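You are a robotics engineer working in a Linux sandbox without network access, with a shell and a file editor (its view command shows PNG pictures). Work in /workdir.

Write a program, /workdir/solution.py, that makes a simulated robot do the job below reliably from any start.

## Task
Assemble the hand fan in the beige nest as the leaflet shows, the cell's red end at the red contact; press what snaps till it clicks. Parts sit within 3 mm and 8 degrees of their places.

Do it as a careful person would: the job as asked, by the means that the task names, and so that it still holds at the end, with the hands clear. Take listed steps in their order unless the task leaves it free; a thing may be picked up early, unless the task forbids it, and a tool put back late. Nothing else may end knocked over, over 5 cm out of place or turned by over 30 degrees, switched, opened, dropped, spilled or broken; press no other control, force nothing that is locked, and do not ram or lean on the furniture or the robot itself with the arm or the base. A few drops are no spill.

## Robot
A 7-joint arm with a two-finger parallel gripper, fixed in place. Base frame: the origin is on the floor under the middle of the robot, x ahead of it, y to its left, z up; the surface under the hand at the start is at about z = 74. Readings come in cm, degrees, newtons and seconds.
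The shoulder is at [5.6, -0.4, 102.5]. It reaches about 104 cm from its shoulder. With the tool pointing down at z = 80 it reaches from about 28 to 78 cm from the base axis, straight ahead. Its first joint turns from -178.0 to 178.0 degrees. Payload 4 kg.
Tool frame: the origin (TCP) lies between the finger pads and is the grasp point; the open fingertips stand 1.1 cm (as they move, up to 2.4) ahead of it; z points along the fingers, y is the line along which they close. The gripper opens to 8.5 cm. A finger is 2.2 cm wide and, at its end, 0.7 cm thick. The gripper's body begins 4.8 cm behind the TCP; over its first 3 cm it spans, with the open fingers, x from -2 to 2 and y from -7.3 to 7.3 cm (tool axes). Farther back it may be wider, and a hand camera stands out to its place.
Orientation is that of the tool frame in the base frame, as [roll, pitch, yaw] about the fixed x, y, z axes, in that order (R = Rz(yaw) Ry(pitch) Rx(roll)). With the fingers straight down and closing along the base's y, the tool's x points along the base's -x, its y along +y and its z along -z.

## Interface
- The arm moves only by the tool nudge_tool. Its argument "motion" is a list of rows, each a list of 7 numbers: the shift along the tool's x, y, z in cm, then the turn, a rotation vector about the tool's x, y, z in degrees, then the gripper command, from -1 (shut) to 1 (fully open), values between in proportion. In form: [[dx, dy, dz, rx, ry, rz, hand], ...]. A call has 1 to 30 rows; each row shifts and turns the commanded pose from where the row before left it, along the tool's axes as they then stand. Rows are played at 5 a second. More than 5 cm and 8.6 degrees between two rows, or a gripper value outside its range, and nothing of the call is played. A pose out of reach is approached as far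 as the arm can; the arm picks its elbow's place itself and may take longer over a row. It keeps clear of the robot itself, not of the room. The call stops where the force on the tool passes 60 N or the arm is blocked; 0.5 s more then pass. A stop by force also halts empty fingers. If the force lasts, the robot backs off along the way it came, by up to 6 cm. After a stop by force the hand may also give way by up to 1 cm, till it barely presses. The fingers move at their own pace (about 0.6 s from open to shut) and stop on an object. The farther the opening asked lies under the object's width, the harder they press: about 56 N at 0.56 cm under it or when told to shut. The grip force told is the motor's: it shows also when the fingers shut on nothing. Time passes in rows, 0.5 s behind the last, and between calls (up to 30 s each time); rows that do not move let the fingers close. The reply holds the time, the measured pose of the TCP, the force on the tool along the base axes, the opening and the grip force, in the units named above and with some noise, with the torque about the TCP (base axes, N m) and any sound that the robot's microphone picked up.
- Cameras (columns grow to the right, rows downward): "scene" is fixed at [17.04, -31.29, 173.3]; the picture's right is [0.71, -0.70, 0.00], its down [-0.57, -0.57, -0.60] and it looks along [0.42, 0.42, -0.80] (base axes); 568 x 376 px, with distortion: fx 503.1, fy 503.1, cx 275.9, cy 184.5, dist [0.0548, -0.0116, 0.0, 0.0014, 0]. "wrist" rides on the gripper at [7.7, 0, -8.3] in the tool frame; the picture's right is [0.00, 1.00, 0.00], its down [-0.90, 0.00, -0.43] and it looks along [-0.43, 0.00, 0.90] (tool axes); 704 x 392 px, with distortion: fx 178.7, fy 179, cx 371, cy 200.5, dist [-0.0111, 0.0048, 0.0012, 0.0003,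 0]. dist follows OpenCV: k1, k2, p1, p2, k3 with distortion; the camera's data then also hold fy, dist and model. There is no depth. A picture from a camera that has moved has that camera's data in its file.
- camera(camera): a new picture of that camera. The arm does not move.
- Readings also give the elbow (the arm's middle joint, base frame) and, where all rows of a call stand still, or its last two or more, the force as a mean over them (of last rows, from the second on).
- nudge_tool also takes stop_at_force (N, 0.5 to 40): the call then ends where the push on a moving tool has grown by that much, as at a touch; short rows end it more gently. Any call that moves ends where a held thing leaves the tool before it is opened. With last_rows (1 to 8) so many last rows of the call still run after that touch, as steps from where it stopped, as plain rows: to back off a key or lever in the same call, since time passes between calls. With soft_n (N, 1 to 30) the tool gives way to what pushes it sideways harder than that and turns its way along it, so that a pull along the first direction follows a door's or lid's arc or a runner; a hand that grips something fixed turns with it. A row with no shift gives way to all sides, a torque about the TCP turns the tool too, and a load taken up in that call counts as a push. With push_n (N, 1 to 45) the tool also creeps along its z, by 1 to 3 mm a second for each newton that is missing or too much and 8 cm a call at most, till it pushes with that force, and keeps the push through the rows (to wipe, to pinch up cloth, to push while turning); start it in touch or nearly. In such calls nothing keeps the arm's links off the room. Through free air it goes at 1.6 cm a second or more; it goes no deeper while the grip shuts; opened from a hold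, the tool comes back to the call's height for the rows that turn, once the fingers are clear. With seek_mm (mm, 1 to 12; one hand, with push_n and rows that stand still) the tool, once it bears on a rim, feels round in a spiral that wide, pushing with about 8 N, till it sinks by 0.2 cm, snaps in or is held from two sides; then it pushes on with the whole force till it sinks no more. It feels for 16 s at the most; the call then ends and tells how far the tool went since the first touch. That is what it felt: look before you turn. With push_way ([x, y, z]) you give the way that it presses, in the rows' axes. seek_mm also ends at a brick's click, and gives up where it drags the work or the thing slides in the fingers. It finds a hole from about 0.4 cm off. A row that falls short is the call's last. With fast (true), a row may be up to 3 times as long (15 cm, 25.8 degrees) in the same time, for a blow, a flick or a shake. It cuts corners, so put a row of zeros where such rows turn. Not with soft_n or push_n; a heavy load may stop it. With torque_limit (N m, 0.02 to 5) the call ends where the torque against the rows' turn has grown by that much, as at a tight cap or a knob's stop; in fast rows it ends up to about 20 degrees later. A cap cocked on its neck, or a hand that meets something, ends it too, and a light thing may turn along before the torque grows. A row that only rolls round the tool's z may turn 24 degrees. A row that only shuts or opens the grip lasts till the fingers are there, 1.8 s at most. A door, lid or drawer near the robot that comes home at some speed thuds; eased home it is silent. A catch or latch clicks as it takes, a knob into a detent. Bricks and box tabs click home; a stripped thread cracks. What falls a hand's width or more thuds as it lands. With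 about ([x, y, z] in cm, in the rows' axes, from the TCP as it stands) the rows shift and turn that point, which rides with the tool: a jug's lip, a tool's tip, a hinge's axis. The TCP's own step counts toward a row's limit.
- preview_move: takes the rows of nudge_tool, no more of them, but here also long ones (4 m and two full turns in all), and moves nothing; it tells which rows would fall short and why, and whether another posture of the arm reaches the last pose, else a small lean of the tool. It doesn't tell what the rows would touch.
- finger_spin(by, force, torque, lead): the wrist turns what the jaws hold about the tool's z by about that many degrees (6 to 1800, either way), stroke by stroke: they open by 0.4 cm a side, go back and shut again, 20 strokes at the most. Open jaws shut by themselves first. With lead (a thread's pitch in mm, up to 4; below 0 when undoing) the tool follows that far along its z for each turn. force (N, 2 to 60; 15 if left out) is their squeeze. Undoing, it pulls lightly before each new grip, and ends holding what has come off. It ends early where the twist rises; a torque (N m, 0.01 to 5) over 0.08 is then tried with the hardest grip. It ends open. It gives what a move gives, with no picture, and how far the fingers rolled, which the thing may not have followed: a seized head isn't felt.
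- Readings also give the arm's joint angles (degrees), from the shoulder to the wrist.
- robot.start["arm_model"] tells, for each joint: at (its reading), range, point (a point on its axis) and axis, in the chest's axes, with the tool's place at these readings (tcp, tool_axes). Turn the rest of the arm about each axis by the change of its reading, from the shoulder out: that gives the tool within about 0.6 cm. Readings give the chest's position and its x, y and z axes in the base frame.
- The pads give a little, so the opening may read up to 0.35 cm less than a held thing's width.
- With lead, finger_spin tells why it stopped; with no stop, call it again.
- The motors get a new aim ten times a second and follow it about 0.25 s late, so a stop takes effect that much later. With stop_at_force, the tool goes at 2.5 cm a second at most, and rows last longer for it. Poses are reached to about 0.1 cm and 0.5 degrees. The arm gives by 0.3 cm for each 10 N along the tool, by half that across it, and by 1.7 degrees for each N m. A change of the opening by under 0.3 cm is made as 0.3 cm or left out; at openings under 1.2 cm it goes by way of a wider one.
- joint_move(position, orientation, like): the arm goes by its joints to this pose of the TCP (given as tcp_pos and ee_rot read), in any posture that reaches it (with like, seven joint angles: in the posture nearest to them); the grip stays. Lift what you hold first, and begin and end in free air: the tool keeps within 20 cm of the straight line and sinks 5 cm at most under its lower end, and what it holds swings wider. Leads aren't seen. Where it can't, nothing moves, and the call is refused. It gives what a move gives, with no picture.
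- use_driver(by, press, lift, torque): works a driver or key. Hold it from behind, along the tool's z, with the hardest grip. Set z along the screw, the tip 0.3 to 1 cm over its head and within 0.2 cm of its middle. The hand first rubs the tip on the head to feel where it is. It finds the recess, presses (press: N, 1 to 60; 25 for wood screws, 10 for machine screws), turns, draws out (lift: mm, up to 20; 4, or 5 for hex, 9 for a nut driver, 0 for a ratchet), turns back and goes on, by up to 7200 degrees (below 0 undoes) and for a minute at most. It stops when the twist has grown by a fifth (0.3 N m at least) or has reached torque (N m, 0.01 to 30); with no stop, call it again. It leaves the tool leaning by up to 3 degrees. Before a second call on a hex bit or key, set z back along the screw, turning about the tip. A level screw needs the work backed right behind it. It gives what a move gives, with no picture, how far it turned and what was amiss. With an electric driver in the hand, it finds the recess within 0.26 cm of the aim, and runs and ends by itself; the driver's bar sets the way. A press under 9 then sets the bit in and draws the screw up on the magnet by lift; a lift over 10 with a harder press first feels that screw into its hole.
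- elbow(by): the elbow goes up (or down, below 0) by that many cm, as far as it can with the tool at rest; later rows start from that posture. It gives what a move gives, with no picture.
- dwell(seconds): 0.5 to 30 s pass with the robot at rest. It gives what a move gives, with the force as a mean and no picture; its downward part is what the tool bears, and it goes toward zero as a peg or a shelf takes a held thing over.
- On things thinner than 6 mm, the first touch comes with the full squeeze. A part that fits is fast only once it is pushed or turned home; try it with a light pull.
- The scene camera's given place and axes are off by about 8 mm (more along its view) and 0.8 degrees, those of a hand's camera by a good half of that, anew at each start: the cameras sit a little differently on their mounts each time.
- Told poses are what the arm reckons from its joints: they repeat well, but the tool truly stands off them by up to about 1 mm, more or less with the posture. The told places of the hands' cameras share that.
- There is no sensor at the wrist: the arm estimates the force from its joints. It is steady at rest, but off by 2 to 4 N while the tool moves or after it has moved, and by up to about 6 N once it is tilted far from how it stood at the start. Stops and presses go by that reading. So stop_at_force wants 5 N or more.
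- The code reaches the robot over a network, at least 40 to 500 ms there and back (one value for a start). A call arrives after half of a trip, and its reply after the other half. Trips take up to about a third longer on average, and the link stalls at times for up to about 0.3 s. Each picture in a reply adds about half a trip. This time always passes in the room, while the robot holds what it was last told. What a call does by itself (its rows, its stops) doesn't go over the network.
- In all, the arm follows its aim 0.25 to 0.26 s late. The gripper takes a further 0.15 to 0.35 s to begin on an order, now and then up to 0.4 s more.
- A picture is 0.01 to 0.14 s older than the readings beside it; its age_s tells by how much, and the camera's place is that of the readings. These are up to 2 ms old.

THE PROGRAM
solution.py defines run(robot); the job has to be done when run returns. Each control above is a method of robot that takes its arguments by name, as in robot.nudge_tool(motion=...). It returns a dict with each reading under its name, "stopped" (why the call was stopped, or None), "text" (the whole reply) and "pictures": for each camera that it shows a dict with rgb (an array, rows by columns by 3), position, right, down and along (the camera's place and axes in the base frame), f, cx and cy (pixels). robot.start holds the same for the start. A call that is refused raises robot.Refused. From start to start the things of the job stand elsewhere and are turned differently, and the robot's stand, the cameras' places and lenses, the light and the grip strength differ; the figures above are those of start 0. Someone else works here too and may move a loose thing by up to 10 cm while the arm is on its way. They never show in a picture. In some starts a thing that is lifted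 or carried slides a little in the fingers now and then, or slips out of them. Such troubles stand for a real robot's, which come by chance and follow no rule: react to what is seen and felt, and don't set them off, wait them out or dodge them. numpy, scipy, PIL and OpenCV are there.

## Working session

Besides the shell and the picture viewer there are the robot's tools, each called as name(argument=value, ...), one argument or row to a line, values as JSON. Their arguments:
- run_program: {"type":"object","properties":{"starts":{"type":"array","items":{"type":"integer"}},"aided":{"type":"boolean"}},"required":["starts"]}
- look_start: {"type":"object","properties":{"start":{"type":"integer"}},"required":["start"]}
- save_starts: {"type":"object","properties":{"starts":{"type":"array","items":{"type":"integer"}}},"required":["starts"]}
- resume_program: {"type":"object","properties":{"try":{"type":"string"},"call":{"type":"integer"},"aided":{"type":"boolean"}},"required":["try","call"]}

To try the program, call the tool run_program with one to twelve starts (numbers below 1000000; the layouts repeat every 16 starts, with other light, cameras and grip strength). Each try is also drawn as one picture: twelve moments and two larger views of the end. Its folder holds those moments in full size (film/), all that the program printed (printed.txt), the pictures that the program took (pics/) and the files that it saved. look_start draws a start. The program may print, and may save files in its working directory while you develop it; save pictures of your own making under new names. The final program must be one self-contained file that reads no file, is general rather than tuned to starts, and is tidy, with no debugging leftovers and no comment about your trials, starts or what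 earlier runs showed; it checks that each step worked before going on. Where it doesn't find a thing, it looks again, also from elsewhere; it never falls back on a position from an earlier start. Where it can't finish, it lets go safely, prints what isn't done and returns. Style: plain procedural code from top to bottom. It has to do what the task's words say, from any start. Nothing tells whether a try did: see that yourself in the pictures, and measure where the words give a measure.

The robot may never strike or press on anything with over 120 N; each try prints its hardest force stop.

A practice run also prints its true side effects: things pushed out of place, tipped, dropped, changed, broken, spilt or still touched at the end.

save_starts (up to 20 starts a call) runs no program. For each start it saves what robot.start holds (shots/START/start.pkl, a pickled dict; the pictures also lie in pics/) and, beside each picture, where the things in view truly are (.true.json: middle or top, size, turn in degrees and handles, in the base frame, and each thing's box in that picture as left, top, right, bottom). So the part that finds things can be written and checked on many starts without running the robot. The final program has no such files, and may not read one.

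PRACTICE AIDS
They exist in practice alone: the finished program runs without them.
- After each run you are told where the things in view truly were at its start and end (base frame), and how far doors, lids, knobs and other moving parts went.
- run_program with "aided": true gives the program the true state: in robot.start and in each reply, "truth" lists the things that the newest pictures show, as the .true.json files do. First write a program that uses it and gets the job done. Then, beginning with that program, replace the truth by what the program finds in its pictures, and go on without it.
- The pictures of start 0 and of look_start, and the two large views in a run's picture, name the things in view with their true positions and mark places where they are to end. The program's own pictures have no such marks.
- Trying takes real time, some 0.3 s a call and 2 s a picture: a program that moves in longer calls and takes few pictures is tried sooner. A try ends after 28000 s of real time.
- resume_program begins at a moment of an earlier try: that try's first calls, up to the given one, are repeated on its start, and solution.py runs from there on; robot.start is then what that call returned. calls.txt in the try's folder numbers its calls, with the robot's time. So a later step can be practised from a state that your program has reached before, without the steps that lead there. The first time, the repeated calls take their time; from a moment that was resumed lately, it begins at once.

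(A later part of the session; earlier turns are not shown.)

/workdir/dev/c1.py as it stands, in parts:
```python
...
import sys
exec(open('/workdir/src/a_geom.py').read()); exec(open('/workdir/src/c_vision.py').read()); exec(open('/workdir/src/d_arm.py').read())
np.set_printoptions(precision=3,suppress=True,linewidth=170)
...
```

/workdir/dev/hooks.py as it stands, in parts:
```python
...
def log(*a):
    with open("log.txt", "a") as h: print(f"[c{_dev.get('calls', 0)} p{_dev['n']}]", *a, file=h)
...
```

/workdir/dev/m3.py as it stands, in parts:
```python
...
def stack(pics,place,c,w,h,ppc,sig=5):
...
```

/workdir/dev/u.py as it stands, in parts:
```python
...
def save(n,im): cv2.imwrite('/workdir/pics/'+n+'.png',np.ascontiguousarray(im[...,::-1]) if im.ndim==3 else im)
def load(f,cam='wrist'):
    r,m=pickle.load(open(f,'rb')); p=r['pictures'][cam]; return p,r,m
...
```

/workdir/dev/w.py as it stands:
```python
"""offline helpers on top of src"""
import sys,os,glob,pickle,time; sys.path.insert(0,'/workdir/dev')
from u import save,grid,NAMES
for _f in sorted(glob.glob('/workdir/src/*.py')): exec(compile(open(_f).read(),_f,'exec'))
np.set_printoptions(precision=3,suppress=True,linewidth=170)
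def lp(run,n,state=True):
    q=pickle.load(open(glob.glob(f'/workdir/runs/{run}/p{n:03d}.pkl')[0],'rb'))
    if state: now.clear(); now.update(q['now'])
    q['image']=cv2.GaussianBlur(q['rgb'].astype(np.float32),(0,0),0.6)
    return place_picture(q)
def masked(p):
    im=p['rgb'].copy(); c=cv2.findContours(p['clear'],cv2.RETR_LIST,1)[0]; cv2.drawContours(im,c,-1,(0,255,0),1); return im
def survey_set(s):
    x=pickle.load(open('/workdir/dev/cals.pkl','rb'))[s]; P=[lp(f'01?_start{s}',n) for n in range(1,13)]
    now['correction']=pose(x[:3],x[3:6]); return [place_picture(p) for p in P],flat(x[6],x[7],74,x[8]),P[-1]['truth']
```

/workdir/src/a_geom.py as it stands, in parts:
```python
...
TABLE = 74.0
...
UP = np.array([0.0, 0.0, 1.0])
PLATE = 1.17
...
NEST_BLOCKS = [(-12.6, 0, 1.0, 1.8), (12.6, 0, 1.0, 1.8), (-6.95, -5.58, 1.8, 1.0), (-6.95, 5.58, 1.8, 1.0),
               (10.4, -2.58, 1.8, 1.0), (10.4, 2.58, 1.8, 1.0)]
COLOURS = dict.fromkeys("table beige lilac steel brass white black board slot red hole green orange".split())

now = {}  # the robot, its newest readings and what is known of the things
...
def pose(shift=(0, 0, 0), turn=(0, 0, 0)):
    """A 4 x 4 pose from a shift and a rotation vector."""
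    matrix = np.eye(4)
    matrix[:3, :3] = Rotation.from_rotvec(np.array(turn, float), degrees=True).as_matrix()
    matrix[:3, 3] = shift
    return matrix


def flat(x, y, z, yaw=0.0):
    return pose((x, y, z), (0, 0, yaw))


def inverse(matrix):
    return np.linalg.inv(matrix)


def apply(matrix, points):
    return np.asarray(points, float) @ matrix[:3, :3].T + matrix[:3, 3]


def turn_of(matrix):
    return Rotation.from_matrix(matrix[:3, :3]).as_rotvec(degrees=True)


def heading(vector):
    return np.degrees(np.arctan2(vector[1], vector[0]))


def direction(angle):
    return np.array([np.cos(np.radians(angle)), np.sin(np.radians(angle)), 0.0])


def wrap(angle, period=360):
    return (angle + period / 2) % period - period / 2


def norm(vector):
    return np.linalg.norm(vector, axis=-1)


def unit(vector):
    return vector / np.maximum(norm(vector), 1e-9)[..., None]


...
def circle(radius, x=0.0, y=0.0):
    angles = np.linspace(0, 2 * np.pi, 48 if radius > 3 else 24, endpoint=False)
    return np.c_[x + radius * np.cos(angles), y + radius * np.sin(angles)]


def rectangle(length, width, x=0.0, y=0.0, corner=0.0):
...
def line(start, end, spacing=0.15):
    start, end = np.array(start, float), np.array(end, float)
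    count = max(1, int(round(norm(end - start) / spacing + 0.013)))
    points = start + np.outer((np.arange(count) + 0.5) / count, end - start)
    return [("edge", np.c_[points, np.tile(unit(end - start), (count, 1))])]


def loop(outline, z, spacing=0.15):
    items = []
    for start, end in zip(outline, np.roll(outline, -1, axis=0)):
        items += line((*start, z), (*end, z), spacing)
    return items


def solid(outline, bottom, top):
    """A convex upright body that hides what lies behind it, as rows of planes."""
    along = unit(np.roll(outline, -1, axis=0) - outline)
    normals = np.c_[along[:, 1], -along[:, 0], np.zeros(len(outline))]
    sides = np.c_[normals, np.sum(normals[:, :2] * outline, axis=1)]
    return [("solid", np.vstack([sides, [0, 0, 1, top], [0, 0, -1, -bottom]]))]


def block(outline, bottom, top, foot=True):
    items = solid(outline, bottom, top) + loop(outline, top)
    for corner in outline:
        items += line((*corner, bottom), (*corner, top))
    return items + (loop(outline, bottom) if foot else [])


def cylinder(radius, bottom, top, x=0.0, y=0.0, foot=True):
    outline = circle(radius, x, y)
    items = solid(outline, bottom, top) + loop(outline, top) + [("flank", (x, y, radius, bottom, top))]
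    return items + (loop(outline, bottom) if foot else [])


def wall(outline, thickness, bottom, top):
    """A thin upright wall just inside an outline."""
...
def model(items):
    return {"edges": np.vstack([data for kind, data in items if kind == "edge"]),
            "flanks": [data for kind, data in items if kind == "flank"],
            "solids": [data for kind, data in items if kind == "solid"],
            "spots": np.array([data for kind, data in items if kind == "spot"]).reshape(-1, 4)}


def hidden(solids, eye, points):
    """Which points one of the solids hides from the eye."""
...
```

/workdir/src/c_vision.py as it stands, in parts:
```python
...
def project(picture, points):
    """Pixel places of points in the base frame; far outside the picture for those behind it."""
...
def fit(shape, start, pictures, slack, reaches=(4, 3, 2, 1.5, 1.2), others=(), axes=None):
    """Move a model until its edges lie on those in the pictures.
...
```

View /workdir/pics/t.png

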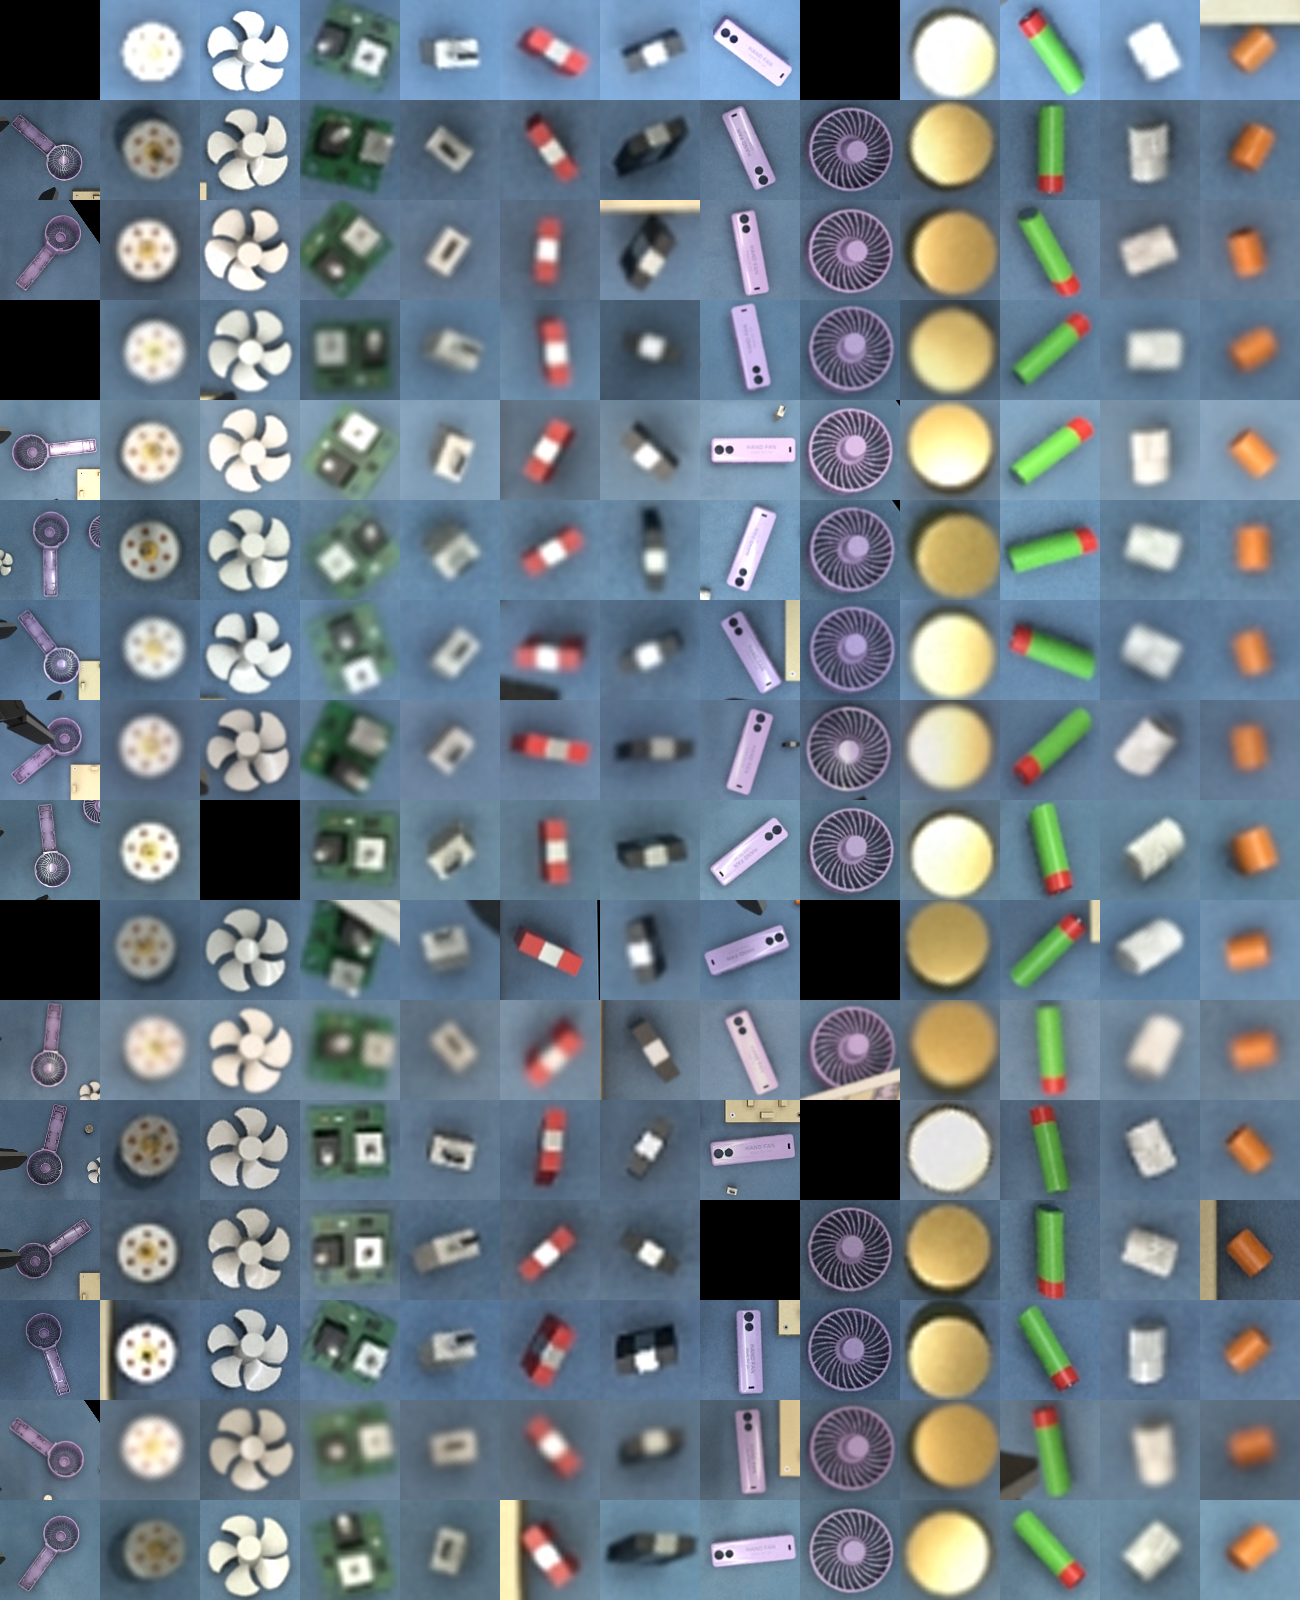

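```bash
cd /workdir/dev && cat > c4.py <<'EOF'
from w import *
D=np.load('spots.npy'); names='hou mot rot brd prt red blk cov gri cap cel knb key nest'.split()
L=np.log((D[:,3:6]+12)/(D[:,6:9]+12)); F=np.c_[L[:,0]-L[:,1],L[:,2]-L[:,1],L.mean(1)]
for k,c in enumerate(COLOURS):
  for j,n in enumerate(names):
    m=(D[:,2]==k)&(D[:,1]==j)&(D[:,3]>0)
    if m.sum()>5 and (k or j in (1,6,13)): print(f'{c:7s}{n:5s}{m.sum():5d}',*[np.percentile(F[m,i],[3,16,50,84,97]).round(2) for i in range(3)])
im=np.full((800,1600,3),255,np.uint8)
for f,d in zip(F[::-1],D[::-1]):
    col=tuple(int(v) for v in np.clip(d[3:6]*.85,0,255))
    cv2.circle(im,(int(250+f[0]*350),int(300-f[1]*450)),1,col,-1); cv2.circle(im,(int(1200+f[2]*280),int(300-f[1]*450)),1,col,-1)
save('t',im)
EOF
python3 c4.py
```

```text
table  mot    449 [-0.01  0.01  0.03  0.08  0.29] [-0.39 -0.07 -0.02 -0.    0.01] [-0.35 -0.23 -0.13 -0.02  0.5 ]
table  blk    300 [-0.01  0.01  0.03  0.07  0.17] [-0.16 -0.03 -0.01  0.    0.02] [-0.37 -0.27 -0.16 -0.04  0.16]
table  nest  1366 [-0.01  0.01  0.03  0.08  0.22] [-0.25 -0.07 -0.02 -0.    0.01] [-0.37 -0.15 -0.04  0.06  0.24]
beige  nest  1936 [0.21 0.27 0.29 0.3  0.31] [-0.42 -0.41 -0.4  -0.36 -0.3 ] [0.31 0.39 0.47 0.53 0.58]
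lilac  hou    350 [0.25 0.27 0.31 0.36 0.38] [-0.1  -0.02  0.04  0.08  0.12] [-0.2   0.04  0.22  0.38  0.52]
lilac  cov    312 [0.26 0.3  0.33 0.35 0.35] [-0.16 -0.05  0.02  0.04  0.05] [0.34 0.44 0.49 0.57 0.63]
lilac  gri    224 [0.26 0.28 0.29 0.34 0.35] [-0.04  0.01  0.02  0.04  0.05] [0.18 0.28 0.35 0.48 0.54]
steel  mot    524 [0.21 0.22 0.24 0.27 0.3 ] [-0.27 -0.24 -0.22 -0.2  -0.17] [0.04 0.13 0.3  0.56 0.69]
steel  brd    113 [0.17 0.18 0.2  0.21 0.22] [-0.25 -0.24 -0.23 -0.21 -0.17] [0.07 0.12 0.3  0.55 0.64]
steel  red    198 [0.21 0.23 0.26 0.28 0.31] [-0.27 -0.25 -0.24 -0.2  -0.17] [0.17 0.22 0.32 0.65 0.76]
steel  blk    144 [0.2  0.21 0.22 0.23 0.24] [-0.26 -0.25 -0.22 -0.19 -0.16] [0.18 0.23 0.31 0.68 0.84]
brass  mot    176 [0.27 0.3  0.35 0.37 0.41] [-0.79 -0.63 -0.5  -0.4  -0.35] [-0.24 -0.11  0.02  0.45  0.62]
brass  cap    638 [0.22 0.27 0.38 0.4  0.41] [-0.71 -0.68 -0.64 -0.5  -0.22] [-0.01  0.05  0.2   0.53  0.67]
white  rot    486 [0.21 0.23 0.24 0.25 0.28] [-0.24 -0.23 -0.23 -0.2  -0.17] [0.47 0.54 0.6  0.68 0.77]
white  prt    141 [0.18 0.2  0.22 0.23 0.25] [-0.23 -0.22 -0.2  -0.17 -0.16] [0.19 0.27 0.4  0.48 0.52]
white  knb    390 [0.2  0.22 0.23 0.24 0.27] [-0.23 -0.23 -0.21 -0.19 -0.15] [0.32 0.42 0.52 0.59 0.66]
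black  brd    111 [0.07 0.13 0.16 0.18 0.21] [-0.31 -0.27 -0.24 -0.19 -0.13] [-0.82 -0.74 -0.58 -0.28  0.06]
black  blk    384 [0.12 0.16 0.19 0.22 0.23] [-0.2  -0.18 -0.16 -0.13 -0.09] [-0.69 -0.63 -0.53 -0.28 -0.15]
board  brd    210 [-0.41 -0.34 -0.12  0.    0.07] [-0.54 -0.47 -0.38 -0.3  -0.26] [-0.63 -0.52 -0.35 -0.13  0.05]
slot   prt     74 [0.14 0.15 0.2  0.23 0.24] [-0.24 -0.23 -0.18 -0.14 -0.11] [-0.32 -0.24 -0.12  0.02  0.1 ]
red    red    528 [0.77 0.9  1.06 1.2  1.28] [-0.27 -0.24 -0.21 -0.18 -0.15] [-0.19 -0.15 -0.09  0.04  0.14]
red    cel    194 [0.87 0.98 1.1  1.23 1.3 ] [-0.47 -0.39 -0.24 -0.19 -0.14] [-0.53 -0.39 -0.21 -0.04  0.08]
hole   cov    104 [0.08 0.11 0.15 0.2  0.29] [-0.03 -0.    0.03  0.13  0.19] [-1.52 -1.04 -0.74 -0.58 -0.41]
green  cel    290 [-0.34 -0.32 -0.28 -0.23 -0.18] [-0.99 -0.96 -0.88 -0.79 -0.73] [-0.32 -0.2  -0.01  0.09  0.19]
orange key    310 [0.57 0.63 0.69 0.74 0.77] [-0.91 -0.81 -0.7  -0.59 -0.49] [-0.32 -0.18  0.02  0.13  0.22]
```

```bash
cd /workdir && python3 - <<'EOF'
s=open('/workdir/src/a_geom.py').read()
s=s.replace('''COLOURS = dict.fromkeys("table beige lilac steel brass white black board slot red hole green orange".split())
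''','''
# Colours against the table's: red over green, blue over green and brightness (logarithms), then their spreads.
COLOURS = {"table": (0.02, -0.01, -0.1, 0.04, 0.04, 0.25), "beige": (0.28, -0.38, 0.45, 0.04, 0.06, 0.2),
           "lilac": (0.31, 0.02, 0.3, 0.06, 0.07, 0.35), "steel": (0.24, -0.22, 0.4, 0.05, 0.05, 0.25),
           "brass": (0.35, -0.55, 0.2, 0.06, 0.15, 0.35), "white": (0.23, -0.21, 0.5, 0.04, 0.04, 0.18),
           "black": (0.18, -0.19, -0.6, 0.06, 0.07, 0.22), "board": (-0.15, -0.39, -0.35, 0.15, 0.09, 0.25),
           "slot": (0.2, -0.18, -0.3, 0.05, 0.06, 0.22), "red": (1.07, -0.25, -0.15, 0.18, 0.1, 0.3),
           "hole": (0.15, 0.03, -0.9, 0.12, 0.12, 0.3), "green": (-0.28, -0.88, 0, 0.1, 0.12, 0.3),
           "orange": (0.69, -0.7, 0, 0.08, 0.13, 0.3), "paper": (0.23, -0.25, 0.3, 0.05, 0.06, 0.25)}
''')
s=s.replace('''.reshape(-1, 4)}''','''.reshape(-1, 7)}''')
open('/workdir/src/a_geom.py','w').write(s)
EOF
cat > src/b_parts.py <<'EOF'
# ---------------------------------------------------------------- the parts
# A part's origin is the middle of its foot. The housing's lies under the middle of its ring,
# with x towards the tail.

def paint(colour, z, *points, turn=(0, 0, 0)):
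    """Places on a face where a colour is to be seen; the face looks up unless it is turned."""
    face = pose(turn=turn)
    return [("spot", (*apply(face, (x, y, z)), *face[:3, 2], list(COLOURS).index(colour))) for x, y in points]


def paint_round(colour, radius, *heights):
    return [("spot", (*(radius * direction(angle) + z * UP), *direction(angle), list(COLOURS).index(colour)))
            for z in heights for angle in range(0, 360, 30)]


def ring(radius, count, x=0.0):
    return [(x, 0) + radius * direction(angle)[:2] for angle in np.arange(count) * 360 / count]


def mesh(xs, ys):
    return [(x, y) for x in xs for y in ys]


def leaflet_model():
    """The leaning card on its stand; the origin is the middle of its lower edge, x points away from the reader."""
    slope = np.array([0.5, 0, 0.866])
    planes = np.array([(-0.866, 0, 0.5, 0), (1, 0, 0, 23), (0, 1, 0, 21), (0, -1, 0, 21), (0, 0, 1, 27), (0, 0, -1, 0)])
    items = [("solid", planes)] + line((0, -21, 0.2), (0, 21, 0.2), 1)
    for y in (-21, 21):
        items += line((0, y, 0.2), (0, y, 0.2) + 15 * slope, 1)
    items += paint("paper", 0, *mesh((0.7,), (0, -20, -15, -10, -5, 5, 10, 15, 20)), *mesh((3, 6), (-20.5, 20.5)), turn=(0, -60, 0))
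    return model(items + paint("table", 0, *mesh((-0.8,), range(-20, 21, 8))) + paint("table", 0, *mesh((0.3,), (-22, 22))) * 3)


def nest_model():
    items = solid(rectangle(27.7, 13.5), 0, PLATE) + loop(rectangle(27.7, 13.5), PLATE, 0.5)
    for x, y, length, width in NEST_BLOCKS:
        items += block(rectangle(length, width, x, y), PLATE, PLATE + 0.8)
    return model(items + paint("beige", PLATE, (0, 0), *mesh((-13, -7, 7, 13), (-4, 4)), *mesh((-11, -3, 3, 11), (-6, 6))))


def housing_model():
    handle = rectangle(14.6, 3.99, 11.67, corner=0.6)
    items = wall(circle(5)[::2], 0.2, 0, 2.6) + loop(circle(5), 2.63, 0.3) + [("flank", (0, 0, 5, 0, 2.6))]
    items += loop(circle(1.51), 0.82) + loop(circle(1.23), 0.82)
    items += solid(rectangle(0.44, 4, 4.82), 0, 2.6) + line((5.04, -2, 2.63), (5.04, 2, 2.63))
    items += wall(rectangle(14.6, 3.99, 11.67), 0.2, 0, 0.95) + loop(handle[np.r_[0:4, 6, 9, 12:16]], 1.02, 0.2)
    items += paint("lilac", 0.8, (0, 0), *mesh((7, 10, 13, 16, 18.4), (-1.4, 1.4))) + paint("lilac", 2.63, *ring(4.8, 10))
    return model(items)


def motor_model():
    items = solid(circle(1.2), 0, 1.2) + loop(circle(1.145), 1.24) + [("flank", (0, 0, 1.2, 0, 1.15))]
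    items += loop(circle(1.2), 0.02) + cylinder(0.405, 1.24, 1.41, foot=False) + cylinder(0.14, 1.41, 2.3, foot=False)
    return model(items + paint("steel", 1.24, *ring(0.92, 10)) + paint("brass", 1.42, *ring(0.28, 4)))


def rotor_model():
    blade = np.array([(0.26, 1.26, 0.98), (0.26, 2.05, 0.97), (0.14, 2.55, 0.97), (-0.1, 3.06, 0.97),
                      (-0.6, 3.61, 0.99), (0.03, 3.99, 0.88), (0.84, 4.05, 0.74), (1.86, 3.69, 0.58),
                      (2.55, 3.1, 0.43), (2.79, 2.27, 0.31), (1.8, 1.07, 0.33)])
    items = solid(circle(1.19), 0, 1.7) + loop(circle(1.19), 1.72) + [("flank", (0, 0, 1.19, 1.1, 1.7))]
    items += paint("white", 1.72, (0, 0))
    for angle in range(0, 360, 72):
        turned = flat(0, 0, 0, angle)
        for start, end in zip(apply(turned, blade), apply(turned, blade[1:])):
            items += line(start, end, 0.25)
        items += paint("white", 0.7, (1.1, 2), (0.2, 3.5), (2.2, 2.5), turn=(0, 0, angle))
    return model(items)


def board_model():
    items = block(rectangle(3.24, 2.9), 0, 0.15, foot=False)
    items += paint("board", 0.16, *mesh((-0.3, -1.3, 0.8, 1.35), (-1.2,)), *mesh((-0.6, 0.6), (1.2,)), (0, -0.7))
    for x, colour in ((-0.853, "steel"), (0.853, "black")):
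        items += block(rectangle(1.1, 1.1, x), 0.15, 0.93) + cylinder(0.165, 0.93, 1.78, x, foot=False)
        items += loop(circle(0.22, np.sign(x) * 1.16, 1.058)[::2], 0.15)
        items += paint(colour, 0.94, *mesh((x - 0.33, x + 0.33), (-0.33, 0.33)))
    return model(items)


def port_model():
    items = block(rectangle(1.02, 1.62), 0, 1.41) + block(rectangle(0.26, 0.8), 1.41, 2.02, foot=False)
    return model(items + paint("steel", 1.42, *mesh((-0.27, 0.27), (-0.56, 0.56))) + paint("slot", 2.03, (0, -0.15), (0, 0.15)))


def contact_model(colour):
    items = block(rectangle(0.71, 2.4), 0, 1.91)
    for y in (-0.395, 0.395):
        items += line((-0.355, y, 1.91), (0.355, y, 1.91))
        items += line((-0.355, y, 0.4), (-0.355, y, 1.91)) + line((0.355, y, 0.4), (0.355, y, 1.91))
    items += paint("steel", 1.92, *ring(0.1, 2)) + paint(colour, 1.92, *mesh((-0.08, 0.08), (-0.92, -0.7, 0.7, 0.92)))
    return model(items)


def cover_model():
    outline = rectangle(13.9, 4, corner=0.6)
    items = solid(outline, 0, 1.6) + loop(rectangle(13.78, 3.93, corner=0.6), 1.64, 0.2) + loop(outline, 0.02, 0.3)
    items += loop(circle(0.8, -5.73), 1.73) + loop(circle(0.7, -4.03), 1.73) + loop(rectangle(0.37, 0.91, 5.957), 1.73)
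    items += paint("lilac", 1.73, *mesh((0, -6.2, -3, 3, 6.2), (-1.4, 1.4)), (4, 0), (5, 0))
    return model(items + paint("hole", 1.73, *ring(0.3, 2, -5.73), *ring(0.3, 2, -4.03)))


def grille_model():
    items = solid(circle(5)[::2], 0, 1.15) + loop(circle(5), 1.22, 0.3) + loop(circle(5), 0.02, 0.4)
    items += [("flank", (0, 0, 5, 0, 1.2))] + cylinder(1.2, 1.35, 2.14, foot=False)
    return model(items + paint("lilac", 2.15, (0, 0), *ring(0.8, 4)) + paint("lilac", 1.22, *ring(4.8, 16)))


def cap_model():
    items = solid(circle(1.65), 0, 1.08) + loop(circle(1.58), 1.13) + loop(circle(1.65), 0.02)
    return model(items + [("flank", (0, 0, 1.65, 0, 1.05))] + paint("brass", 1.14, (0, 0), *ring(1.25, 10)))


def cell_model():
    """The origin is the middle of its underside; the red end points along -x."""
    lying = pose((0, 0, 0.9), (0, 90, 0))
    items = cylinder(0.9, -3.15, 3.15) + loop(circle(0.9), -1.92)
    return model(items + paint_round("green", 0.9, 0, -1.4, 1.4, 2.7) + paint_round("red", 0.9, -2.3, -2.8))


def knob_model(colour, radius, length):
    items = cylinder(radius, 0, length) + paint_round(colour, radius, length / 2, 0.3, length - 0.3)
    return model(items + paint(colour, length, (0, 0), *ring(radius - 0.3, 6)))


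def lying(radius, middle):
    return pose((0, 0, radius), (0, 90, 0)) @ pose((0, 0, -middle))


UPRIGHT = np.eye(4)
LEAFLET = {"shape": leaflet_model(), "rests": [(UPRIGHT, 360)]}
NEST = {"shape": nest_model(), "rests": [(UPRIGHT, 360)]}

# rests: the ways that a part can lie on the table, each with the turn after which it looks the same.
PARTS = {
    "housing": {"shape": housing_model(), "rests": [(UPRIGHT, 360)]},
    "motor": {"shape": motor_model(), "rests": [(UPRIGHT, 0)]},
    "rotor": {"shape": rotor_model(), "rests": [(UPRIGHT, 72)]},
    "board": {"shape": board_model(), "rests": [(UPRIGHT, 360)]},
    "port": {"shape": port_model(), "rests": [(UPRIGHT, 180)]},
    "black contact": {"shape": contact_model("black"), "rests": [(UPRIGHT, 180)]},
    "red contact": {"shape": contact_model("red"), "rests": [(UPRIGHT, 180)]},
    "cell": {"shape": cell_model(), "rests": [(lying(0.9, 0), 360)]},
    "cover": {"shape": cover_model(), "rests": [(UPRIGHT, 360)]},
    "key": {"shape": knob_model("orange", 0.59, 1.58), "rests": [(UPRIGHT, 0), (lying(0.59, 0.79), 180)]},
    "knob": {"shape": knob_model("white", 0.7, 1.98), "rests": [(UPRIGHT, 0), (lying(0.7, 0.99), 180)]},
    "grille": {"shape": grille_model(), "rests": [(UPRIGHT, 0)]},
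    "cap": {"shape": cap_model(), "rests": [(UPRIGHT, 0)]},
}


EOF
cat > src/e_find.py <<'EOF'
# ---------------------------------------------------------------- finding things

def colour_maps(picture):
    """For each named colour, how well each pixel agrees with it."""
    if "colours" not in picture:
        pixels = picture["image"][picture["clear"] > 0][::7]
        blue = pixels[(pixels[:, 2] > 1.2 * pixels[:, 0]) & (pixels[:, 2] > 1.08 * pixels[:, 1]) & (pixels[:, 1] > pixels[:, 0])]
        if len(blue) > 500:
            now["table colour"] = np.median(blue, axis=0)
        red, green, blue = np.moveaxis(np.log((picture["image"] + 12) / (now["table colour"] + 12)), 2, 0)
        tints = (red - green, blue - green, (red + green + blue) / 3)
        maps = []
        for colour in COLOURS.values():
            distance = sum(((tints[k] - colour[k]) / colour[k + 3]) ** 2 for k in range(3))
            maps.append(np.round(255 / (1 + (distance / 7) ** 2)).astype(np.uint8))
        picture["colours"] = np.stack(maps)
    return picture["colours"]


def agreement(picture, points, colours):
    """How well the picture shows these colours at these points, and whether it shows the points at all."""
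    rows, columns = picture["clear"].shape
    pixels = np.clip(np.round(project(picture, points)), 0, (columns - 1, rows - 1)).astype(int)
    u, v = pixels[..., 0], pixels[..., 1]
    return colour_maps(picture)[colours, v, u] / 255, picture["clear"][v, u] > 0


def spots_of(shape, rest):
    """A lying part's spots, with bare table all round: places, normals and colours in the frame of the table."""
    spots = shape["spots"]
    places, normals, colours = apply(rest, spots[:, :3]), spots[:, 3:6] @ rest[:3, :3].T, spots[:, 6].astype(int)
    if 0 in colours:
        return places, normals, colours
    hull = cv2.convexHull(apply(rest, shape["edges"][:, :3])[:, :2].astype(np.float32))[:, 0]
    rim = np.vstack([data for _, data in loop(hull, 0, 0.1)])
    rim = rim[np.linspace(0, len(rim) - 1, 14, endpoint=False).astype(int)]
    halo = rim[:, :3] + (0.45 + 0.06 * norm(hull).max()) * np.cross(rim[:, 3:], UP)
    return np.vstack([places, halo]), np.vstack([normals, np.tile(UP, (len(halo), 1))]), np.r_[colours, [0] * len(halo)]


def likeness(values, seen, colours):
    """One figure from the spots' agreements: every colour has to be there."""
    values = np.where(seen, values, 0.4)
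    own = [values[..., colours == colour].mean(axis=-1) for colour in set(colours) - {0}]
    return np.prod(own, axis=0) ** (1 / len(own)) * (0.15 + 0.85 * values[..., colours == 0].mean(axis=-1))


def guesses(shape, rest, period, picture, middle, span, level=TABLE):
    """The likeliest frames on the table for a part that lies one way, by colours alone."""
    places, normals, colours = spots_of(shape, rest)
    places, colours = places[normals[:, 2] > 0.45], colours[normals[:, 2] > 0.45]
    size = norm(places[:, :2] - places[0, :2]).max()
    step = 0.2 if size < 4 else 0.45
    steps = np.arange(-span, span, step)
    anchors = np.dstack(np.meshgrid(middle[0] + steps, middle[1] + steps, level + places[0, 2])).reshape(-1, 3)
    values, seen = agreement(picture, anchors, colours[0])
    anchors = anchors[seen & (values > 0.35)]
    anchors = anchors[unit(picture["pose"][:3, 3] - anchors)[:, 2] > 0.55]
    for solids, place in now.get("fixtures", {}).values():
        local = inverse(place)
        anchors = anchors[~hidden(solids, apply(local, picture["pose"][:3, 3]), apply(local, anchors))]
    if not len(anchors):
        return []
    yaws = np.arange(0, period or 1, np.clip(50 / size, 3, 15))
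    scores = np.array([likeness(*agreement(picture, anchors[:, None] + apply(flat(0, 0, 0, yaw), places - places[0]), colours), colours)
                       for yaw in yaws])
    best, found = scores.max(axis=0), []
    while len(found) < 3 and best.max() > 0.3:
        index = best.argmax()
        found.append(flat(*anchors[index], yaws[scores[:, index].argmax()]) @ pose(-places[0]))
        best[norm(anchors - anchors[index]) < max(1.2, 0.4 * size)] = 0
    return found


def sighting(shape, rest, period, frame, picture):
    """Fit a guess to the picture's edges, and rate what comes of it."""
    place, share = fit(shape, frame @ rest, [picture], (0.4, 0.4, 0, 0, 0, 10 if period else 0), (3, 2, 1.5, 1.2))
    frame = place @ inverse(rest)
    places, normals, colours = spots_of(shape, rest)
    eye = apply(inverse(frame), picture["pose"][:3, 3])
    shown = ~hidden(shape["solids"], apply(inverse(rest), eye), apply(inverse(rest), places + 0.05 * normals))
    shown &= np.sum(normals * unit(eye - places), axis=1) > 0.45
    if set(colours[shown]) <= {0} or 0 not in colours[shown]:
        return {"place": place, "rest": rest, "quality": 0}
    values, seen = agreement(picture, apply(frame, places[shown]), colours[shown])
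    return {"place": place, "rest": rest, "quality": likeness(values, seen, colours[shown]) * share, "share": share, "like": likeness(values, seen, colours[shown])}


def sightings(part, picture, middle, span):
    return [sighting(part["shape"], rest, period, frame, picture)
            for rest, period in part["rests"] for frame in guesses(part["shape"], rest, period, picture, middle, span)]


EOF
cat > dev/c5.py <<'EOF'
from w import *
TN={'housing':'fan housing','motor':'fan motor','rotor':'small rotor','board':'circuit board','port':'charging port','black contact':'black contact','red contact':'red contact','cell':'battery cell','cover':'long cover','key':'power key','knob':'speed knob','grille':'front grille','cap':'centre cap'}
def true_xy(T,name):
    t=T[TN[name]]; c=np.array(t['centre'][:2])
    return c-7*direction(t['yaw'])[:2] if name=='housing' else c
def mid(s): return (s['place']@inverse(s['rest']))[:2,3]
if __name__=='__main__':
  for s in map(int,sys.argv[1:]):
    P,N,T=survey_set(s); t0=time.time()
    L=max((x for p in P[1:4] for x in sightings(LEAFLET,p,(80,5),30)),key=lambda x:x['quality'])
    t=T['leaflet']; e=apply(inverse(L['place']),t['centre']); print('==',s,'leaflet',round(L['quality'],2),e[:2],round(wrap(heading(L['place'][:3,0])-t['yaw']-90),1),round(time.time()-t0,1),end=' ')
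    now['fixtures']={'l':(LEAFLET['shape']['solids'],L['place'])}; t0=time.time()
    n=max((x for p in P[:6] for x in sightings(NEST,p,(55,5),22)),key=lambda x:x['quality']); print('nest',round(n['quality'],2),(inverse(N)@n['place'])[:2,3],turn_of(inverse(N)@n['place'])[2].round(1),round(time.time()-t0,1))
    t0=time.time(); out=[]
    for name,part in PARTS.items():
        S=[x for p in P[:6] for x in sightings(part,p,p['pose'][:2,3],40)]
        c=true_xy(T,name); good=[x['quality'] for x in S if norm(mid(x)-c)<0.6]; bad=[x for x in S if norm(mid(x)-c)>=0.6]
        b=max(bad,key=lambda x:x['quality'],default=None)
        who=min(TN,key=lambda k:norm(true_xy(T,k)-mid(b))) if b else ''
        if b and norm(true_xy(T,who)-mid(b))>6: who='?'
        out.append(f"{name[:3]} {max(good,default=0):.2f}"+(f"/{b['quality']:.2f}{who[:3]}" if b and b['quality']>.2 else ''))
    print('  ',' '.join(out),round(time.time()-t0))
EOF
cd dev && export OMP_NUM_THREADS=1 OPENBLAS_NUM_THREADS=1; (python3 c5.py 16 17 18 19 20 21 22 23 > /tmp/a.txt 2>&1 & python3 c5.py 24 25 26 27 28 29 30 31 > /tmp/b.txt 2>&1; wait); cat /tmp/a.txt /tmp/b.txt
```

```text
== 16 leaflet 0.71 [9.376 0.208] -0.2 2.3 nest 0.74 [ 0.019 -0.003] -0.0 1.5
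   hou 0.74/0.23gri mot 0.83/0.26key rot 0.80 boa 0.74 por 0.80/0.34mot bla 0.81/0.31por red 0.84 cel 0.95 cov 0.79/0.37? key 0.76/0.30key kno 0.85/0.47rot gri 0.82/0.30hou cap 0.62/0.26cap 11
== 17 leaflet 0.67 [ 9.374 -1.03 ] 0.1 1.8 nest 0.5 [-0.01   0.027] 0.0 1.8
   hou 0.78/0.20? mot 0.83/0.27? rot 0.89 boa 0.75 por 0.97/0.43por bla 0.89/0.27por red 0.85/0.26key cel 0.96/0.27cel cov 0.91/0.29? key 0.47/0.51key kno 0.59/0.51rot gri 0.85/0.27hou cap 0.93/0.28cap 9
== 18 leaflet 0.79 [9.542 0.256] -0.5 2.0 nest 0.72 [-0.002  0.016] -0.0 1.7
   hou 0.87/0.21gri mot 0.79/0.24kno rot 0.96 boa 0.69 por 0.86/0.21por bla 0.66/0.29por red 0.96 cel 0.92/0.34cel cov 0.78/0.33? key 0.59/0.34key kno 0.98/0.46kno gri 0.80/0.28hou cap 0.71/0.31cap 9
== 19 leaflet 0.75 [ 9.491 -0.464] -0.2 1.8 nest 0.73 [-0.021 -0.002] -0.1 1.5
   hou 0.64 mot 0.61/0.24kno rot 0.92 boa 0.70 por 0.79/0.34rot bla 0.84/0.24kno red 0.86/0.22por cel 0.81 cov 0.90/0.29cov key 0.50 kno 0.84/0.39? gri 0.75/0.23hou cap 0.72/0.22cap 9
== 20 leaflet 0.85 [9.474 0.179] 0.6 1.9 nest 0.61 [0.001 0.007] 0.0 1.7
   hou 0.76 mot 0.68 rot 0.92 boa 0.80 por 0.84/0.47mot bla 0.84/0.46por red 0.94 cel 0.90 cov 0.75/0.31? key 0.76/0.39key kno 0.67/0.37? gri 0.89/0.21hou cap 0.87/0.23cap 10
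== 21 leaflet 0.78 [ 9.353 -0.433] -0.1 1.5 nest 0.6 [-0.022  0.029] -0.1 1.6
   hou 0.84/0.23gri mot 0.58/0.24por rot 0.96 boa 0.69 por 0.81/0.40bla bla 0.83/0.22por red 0.89 cel 0.65 cov 0.77/0.42? key 0.84/0.31key kno 0.96/0.43por gri 0.77 cap 0.76/0.32cap 9
== 22 leaflet 0.7 [9.453 0.285] -0.1 2.1 nest 0.64 [ 0.012 -0.01 ] 0.0 1.8
   hou 0.66 mot 0.75/0.24kno rot 0.86 boa 0.68 por 0.58/0.37mot bla 0.79/0.34por red 0.65 cel 0.72/0.45cel cov 0.68/0.26? key 0.75/0.21key kno 0.78/0.46? gri 0.72/0.22hou cap 0.85/0.33cap 8
== 23 leaflet 0.82 [ 9.277 -0.958] -0.1 1.7 nest 0.66 [0.081 0.075] -0.1 1.5
   hou 0.65 mot 0.74/0.20? rot 0.92 boa 0.66 por 0.79 bla 0.85/0.25por red 0.90 cel 0.85/0.44cel cov 0.78/0.23cov key 0.68 kno 0.00/0.39rot gri 0.79/0.26hou cap 0.77/0.26cap 11
== 24 leaflet 0.83 [9.39  0.381] 0.1 1.8 nest 0.66 [-0.028  0.02 ] -0.0 1.8
   hou 0.80/0.30hou mot 0.75/0.25? rot 0.85 boa 0.71 por 0.73/0.32rot bla 0.78/0.27por red 0.69 cel 0.84 cov 0.74/0.24? key 0.68/0.29key kno 0.85/0.36? gri 0.92/0.30hou cap 0.86/0.32cap 10
== 25 leaflet 0.85 [9.469 0.038] 0.4 2.0 nest 0.42 [-0.008  0.001] 179.9 1.7
   hou 0.58/0.22gri mot 0.70/0.21rot rot 0.97 boa 0.56 por 0.93/0.30rot bla 0.82/0.29rot red 0.63 cel 0.70/0.26cel cov 0.77/0.23cov key 0.61 kno 0.86/0.48rot gri 0.84/0.34hou cap 0.79/0.21cel 9
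== 26 leaflet 0.76 [ 9.275 -0.815] 0.1 1.7 nest 0.55 [ 0.019 -0.047] -0.0 1.4
   hou 0.66 mot 0.68 rot 0.97 boa 0.65 por 0.85/0.21red bla 0.65 red 0.87 cel 0.74 cov 0.77/0.28cov key 0.64/0.22key kno 0.69/0.60kno gri 0.63/0.20hou cap 0.75/0.28cap 12
== 27 leaflet 0.78 [ 9.555 -0.955] 0.6 1.3 nest 0.4 [ 0.019 -0.011] 180.0 1.5
   hou 0.85/0.28hou mot 0.78/0.24kno rot 0.96 boa 0.78 por 0.78/0.30rot bla 0.95/0.24kno red 0.83 cel 0.96 cov 0.83/0.35? key 0.64/0.32key kno 0.99/0.44rot gri 0.64/0.33hou cap 0.75/0.32cap 9
== 28 leaflet 0.73 [ 9.369 -0.029] 0.3 1.8 nest 0.71 [-0.033  0.055] 0.0 1.6
   hou 0.68/0.28hou mot 0.77/0.24kno rot 0.94 boa 0.77 por 0.95/0.29rot bla 0.92/0.31kno red 0.99/0.36red cel 0.88/0.42cel cov 0.68/0.37? key 0.31 kno 0.93/0.50rot gri 0.70/0.27hou cap 0.82/0.25cap 9
== 29 leaflet 0.79 [9.624 0.318] 0.4 1.4 nest 0.78 [ 0.   -0.02] -0.0 1.9
   hou 0.87/0.21? mot 0.43/0.32kno rot 0.94 boa 0.81 por 0.73/0.30rot bla 0.91/0.40por red 0.96/0.25kno cel 0.93 cov 0.82/0.32? key 0.67/0.22key kno 0.86/0.48kno gri 0.72/0.29hou cap 0.86/0.31cap 9
== 30 leaflet 0.78 [ 9.226 -0.173] 0.2 1.4 nest 0.73 [-0.022 -0.008] -0.0 1.6
   hou 0.63 mot 0.64/0.20? rot 0.96 boa 0.58 por 0.72/0.30rot bla 0.85 red 0.88/0.20bla cel 0.63 cov 0.94/0.31cov key 0.67/0.39key kno 0.72/0.44por gri 0.77/0.24hou cap 0.74/0.27cap 9
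== 31 leaflet 0.74 [ 9.53  -0.209] 0.3 1.9 nest 0.73 [ 0.016 -0.009] -0.0 1.7
   hou 0.76 mot 0.70/0.23? rot 0.94 boa 0.77 por 0.78 bla 0.88/0.24kno red 0.67 cel 0.77 cov 0.79/0.29? key 0.75/0.43key kno 0.90/0.40rot gri 0.76/0.23hou cap 0.47 9
```

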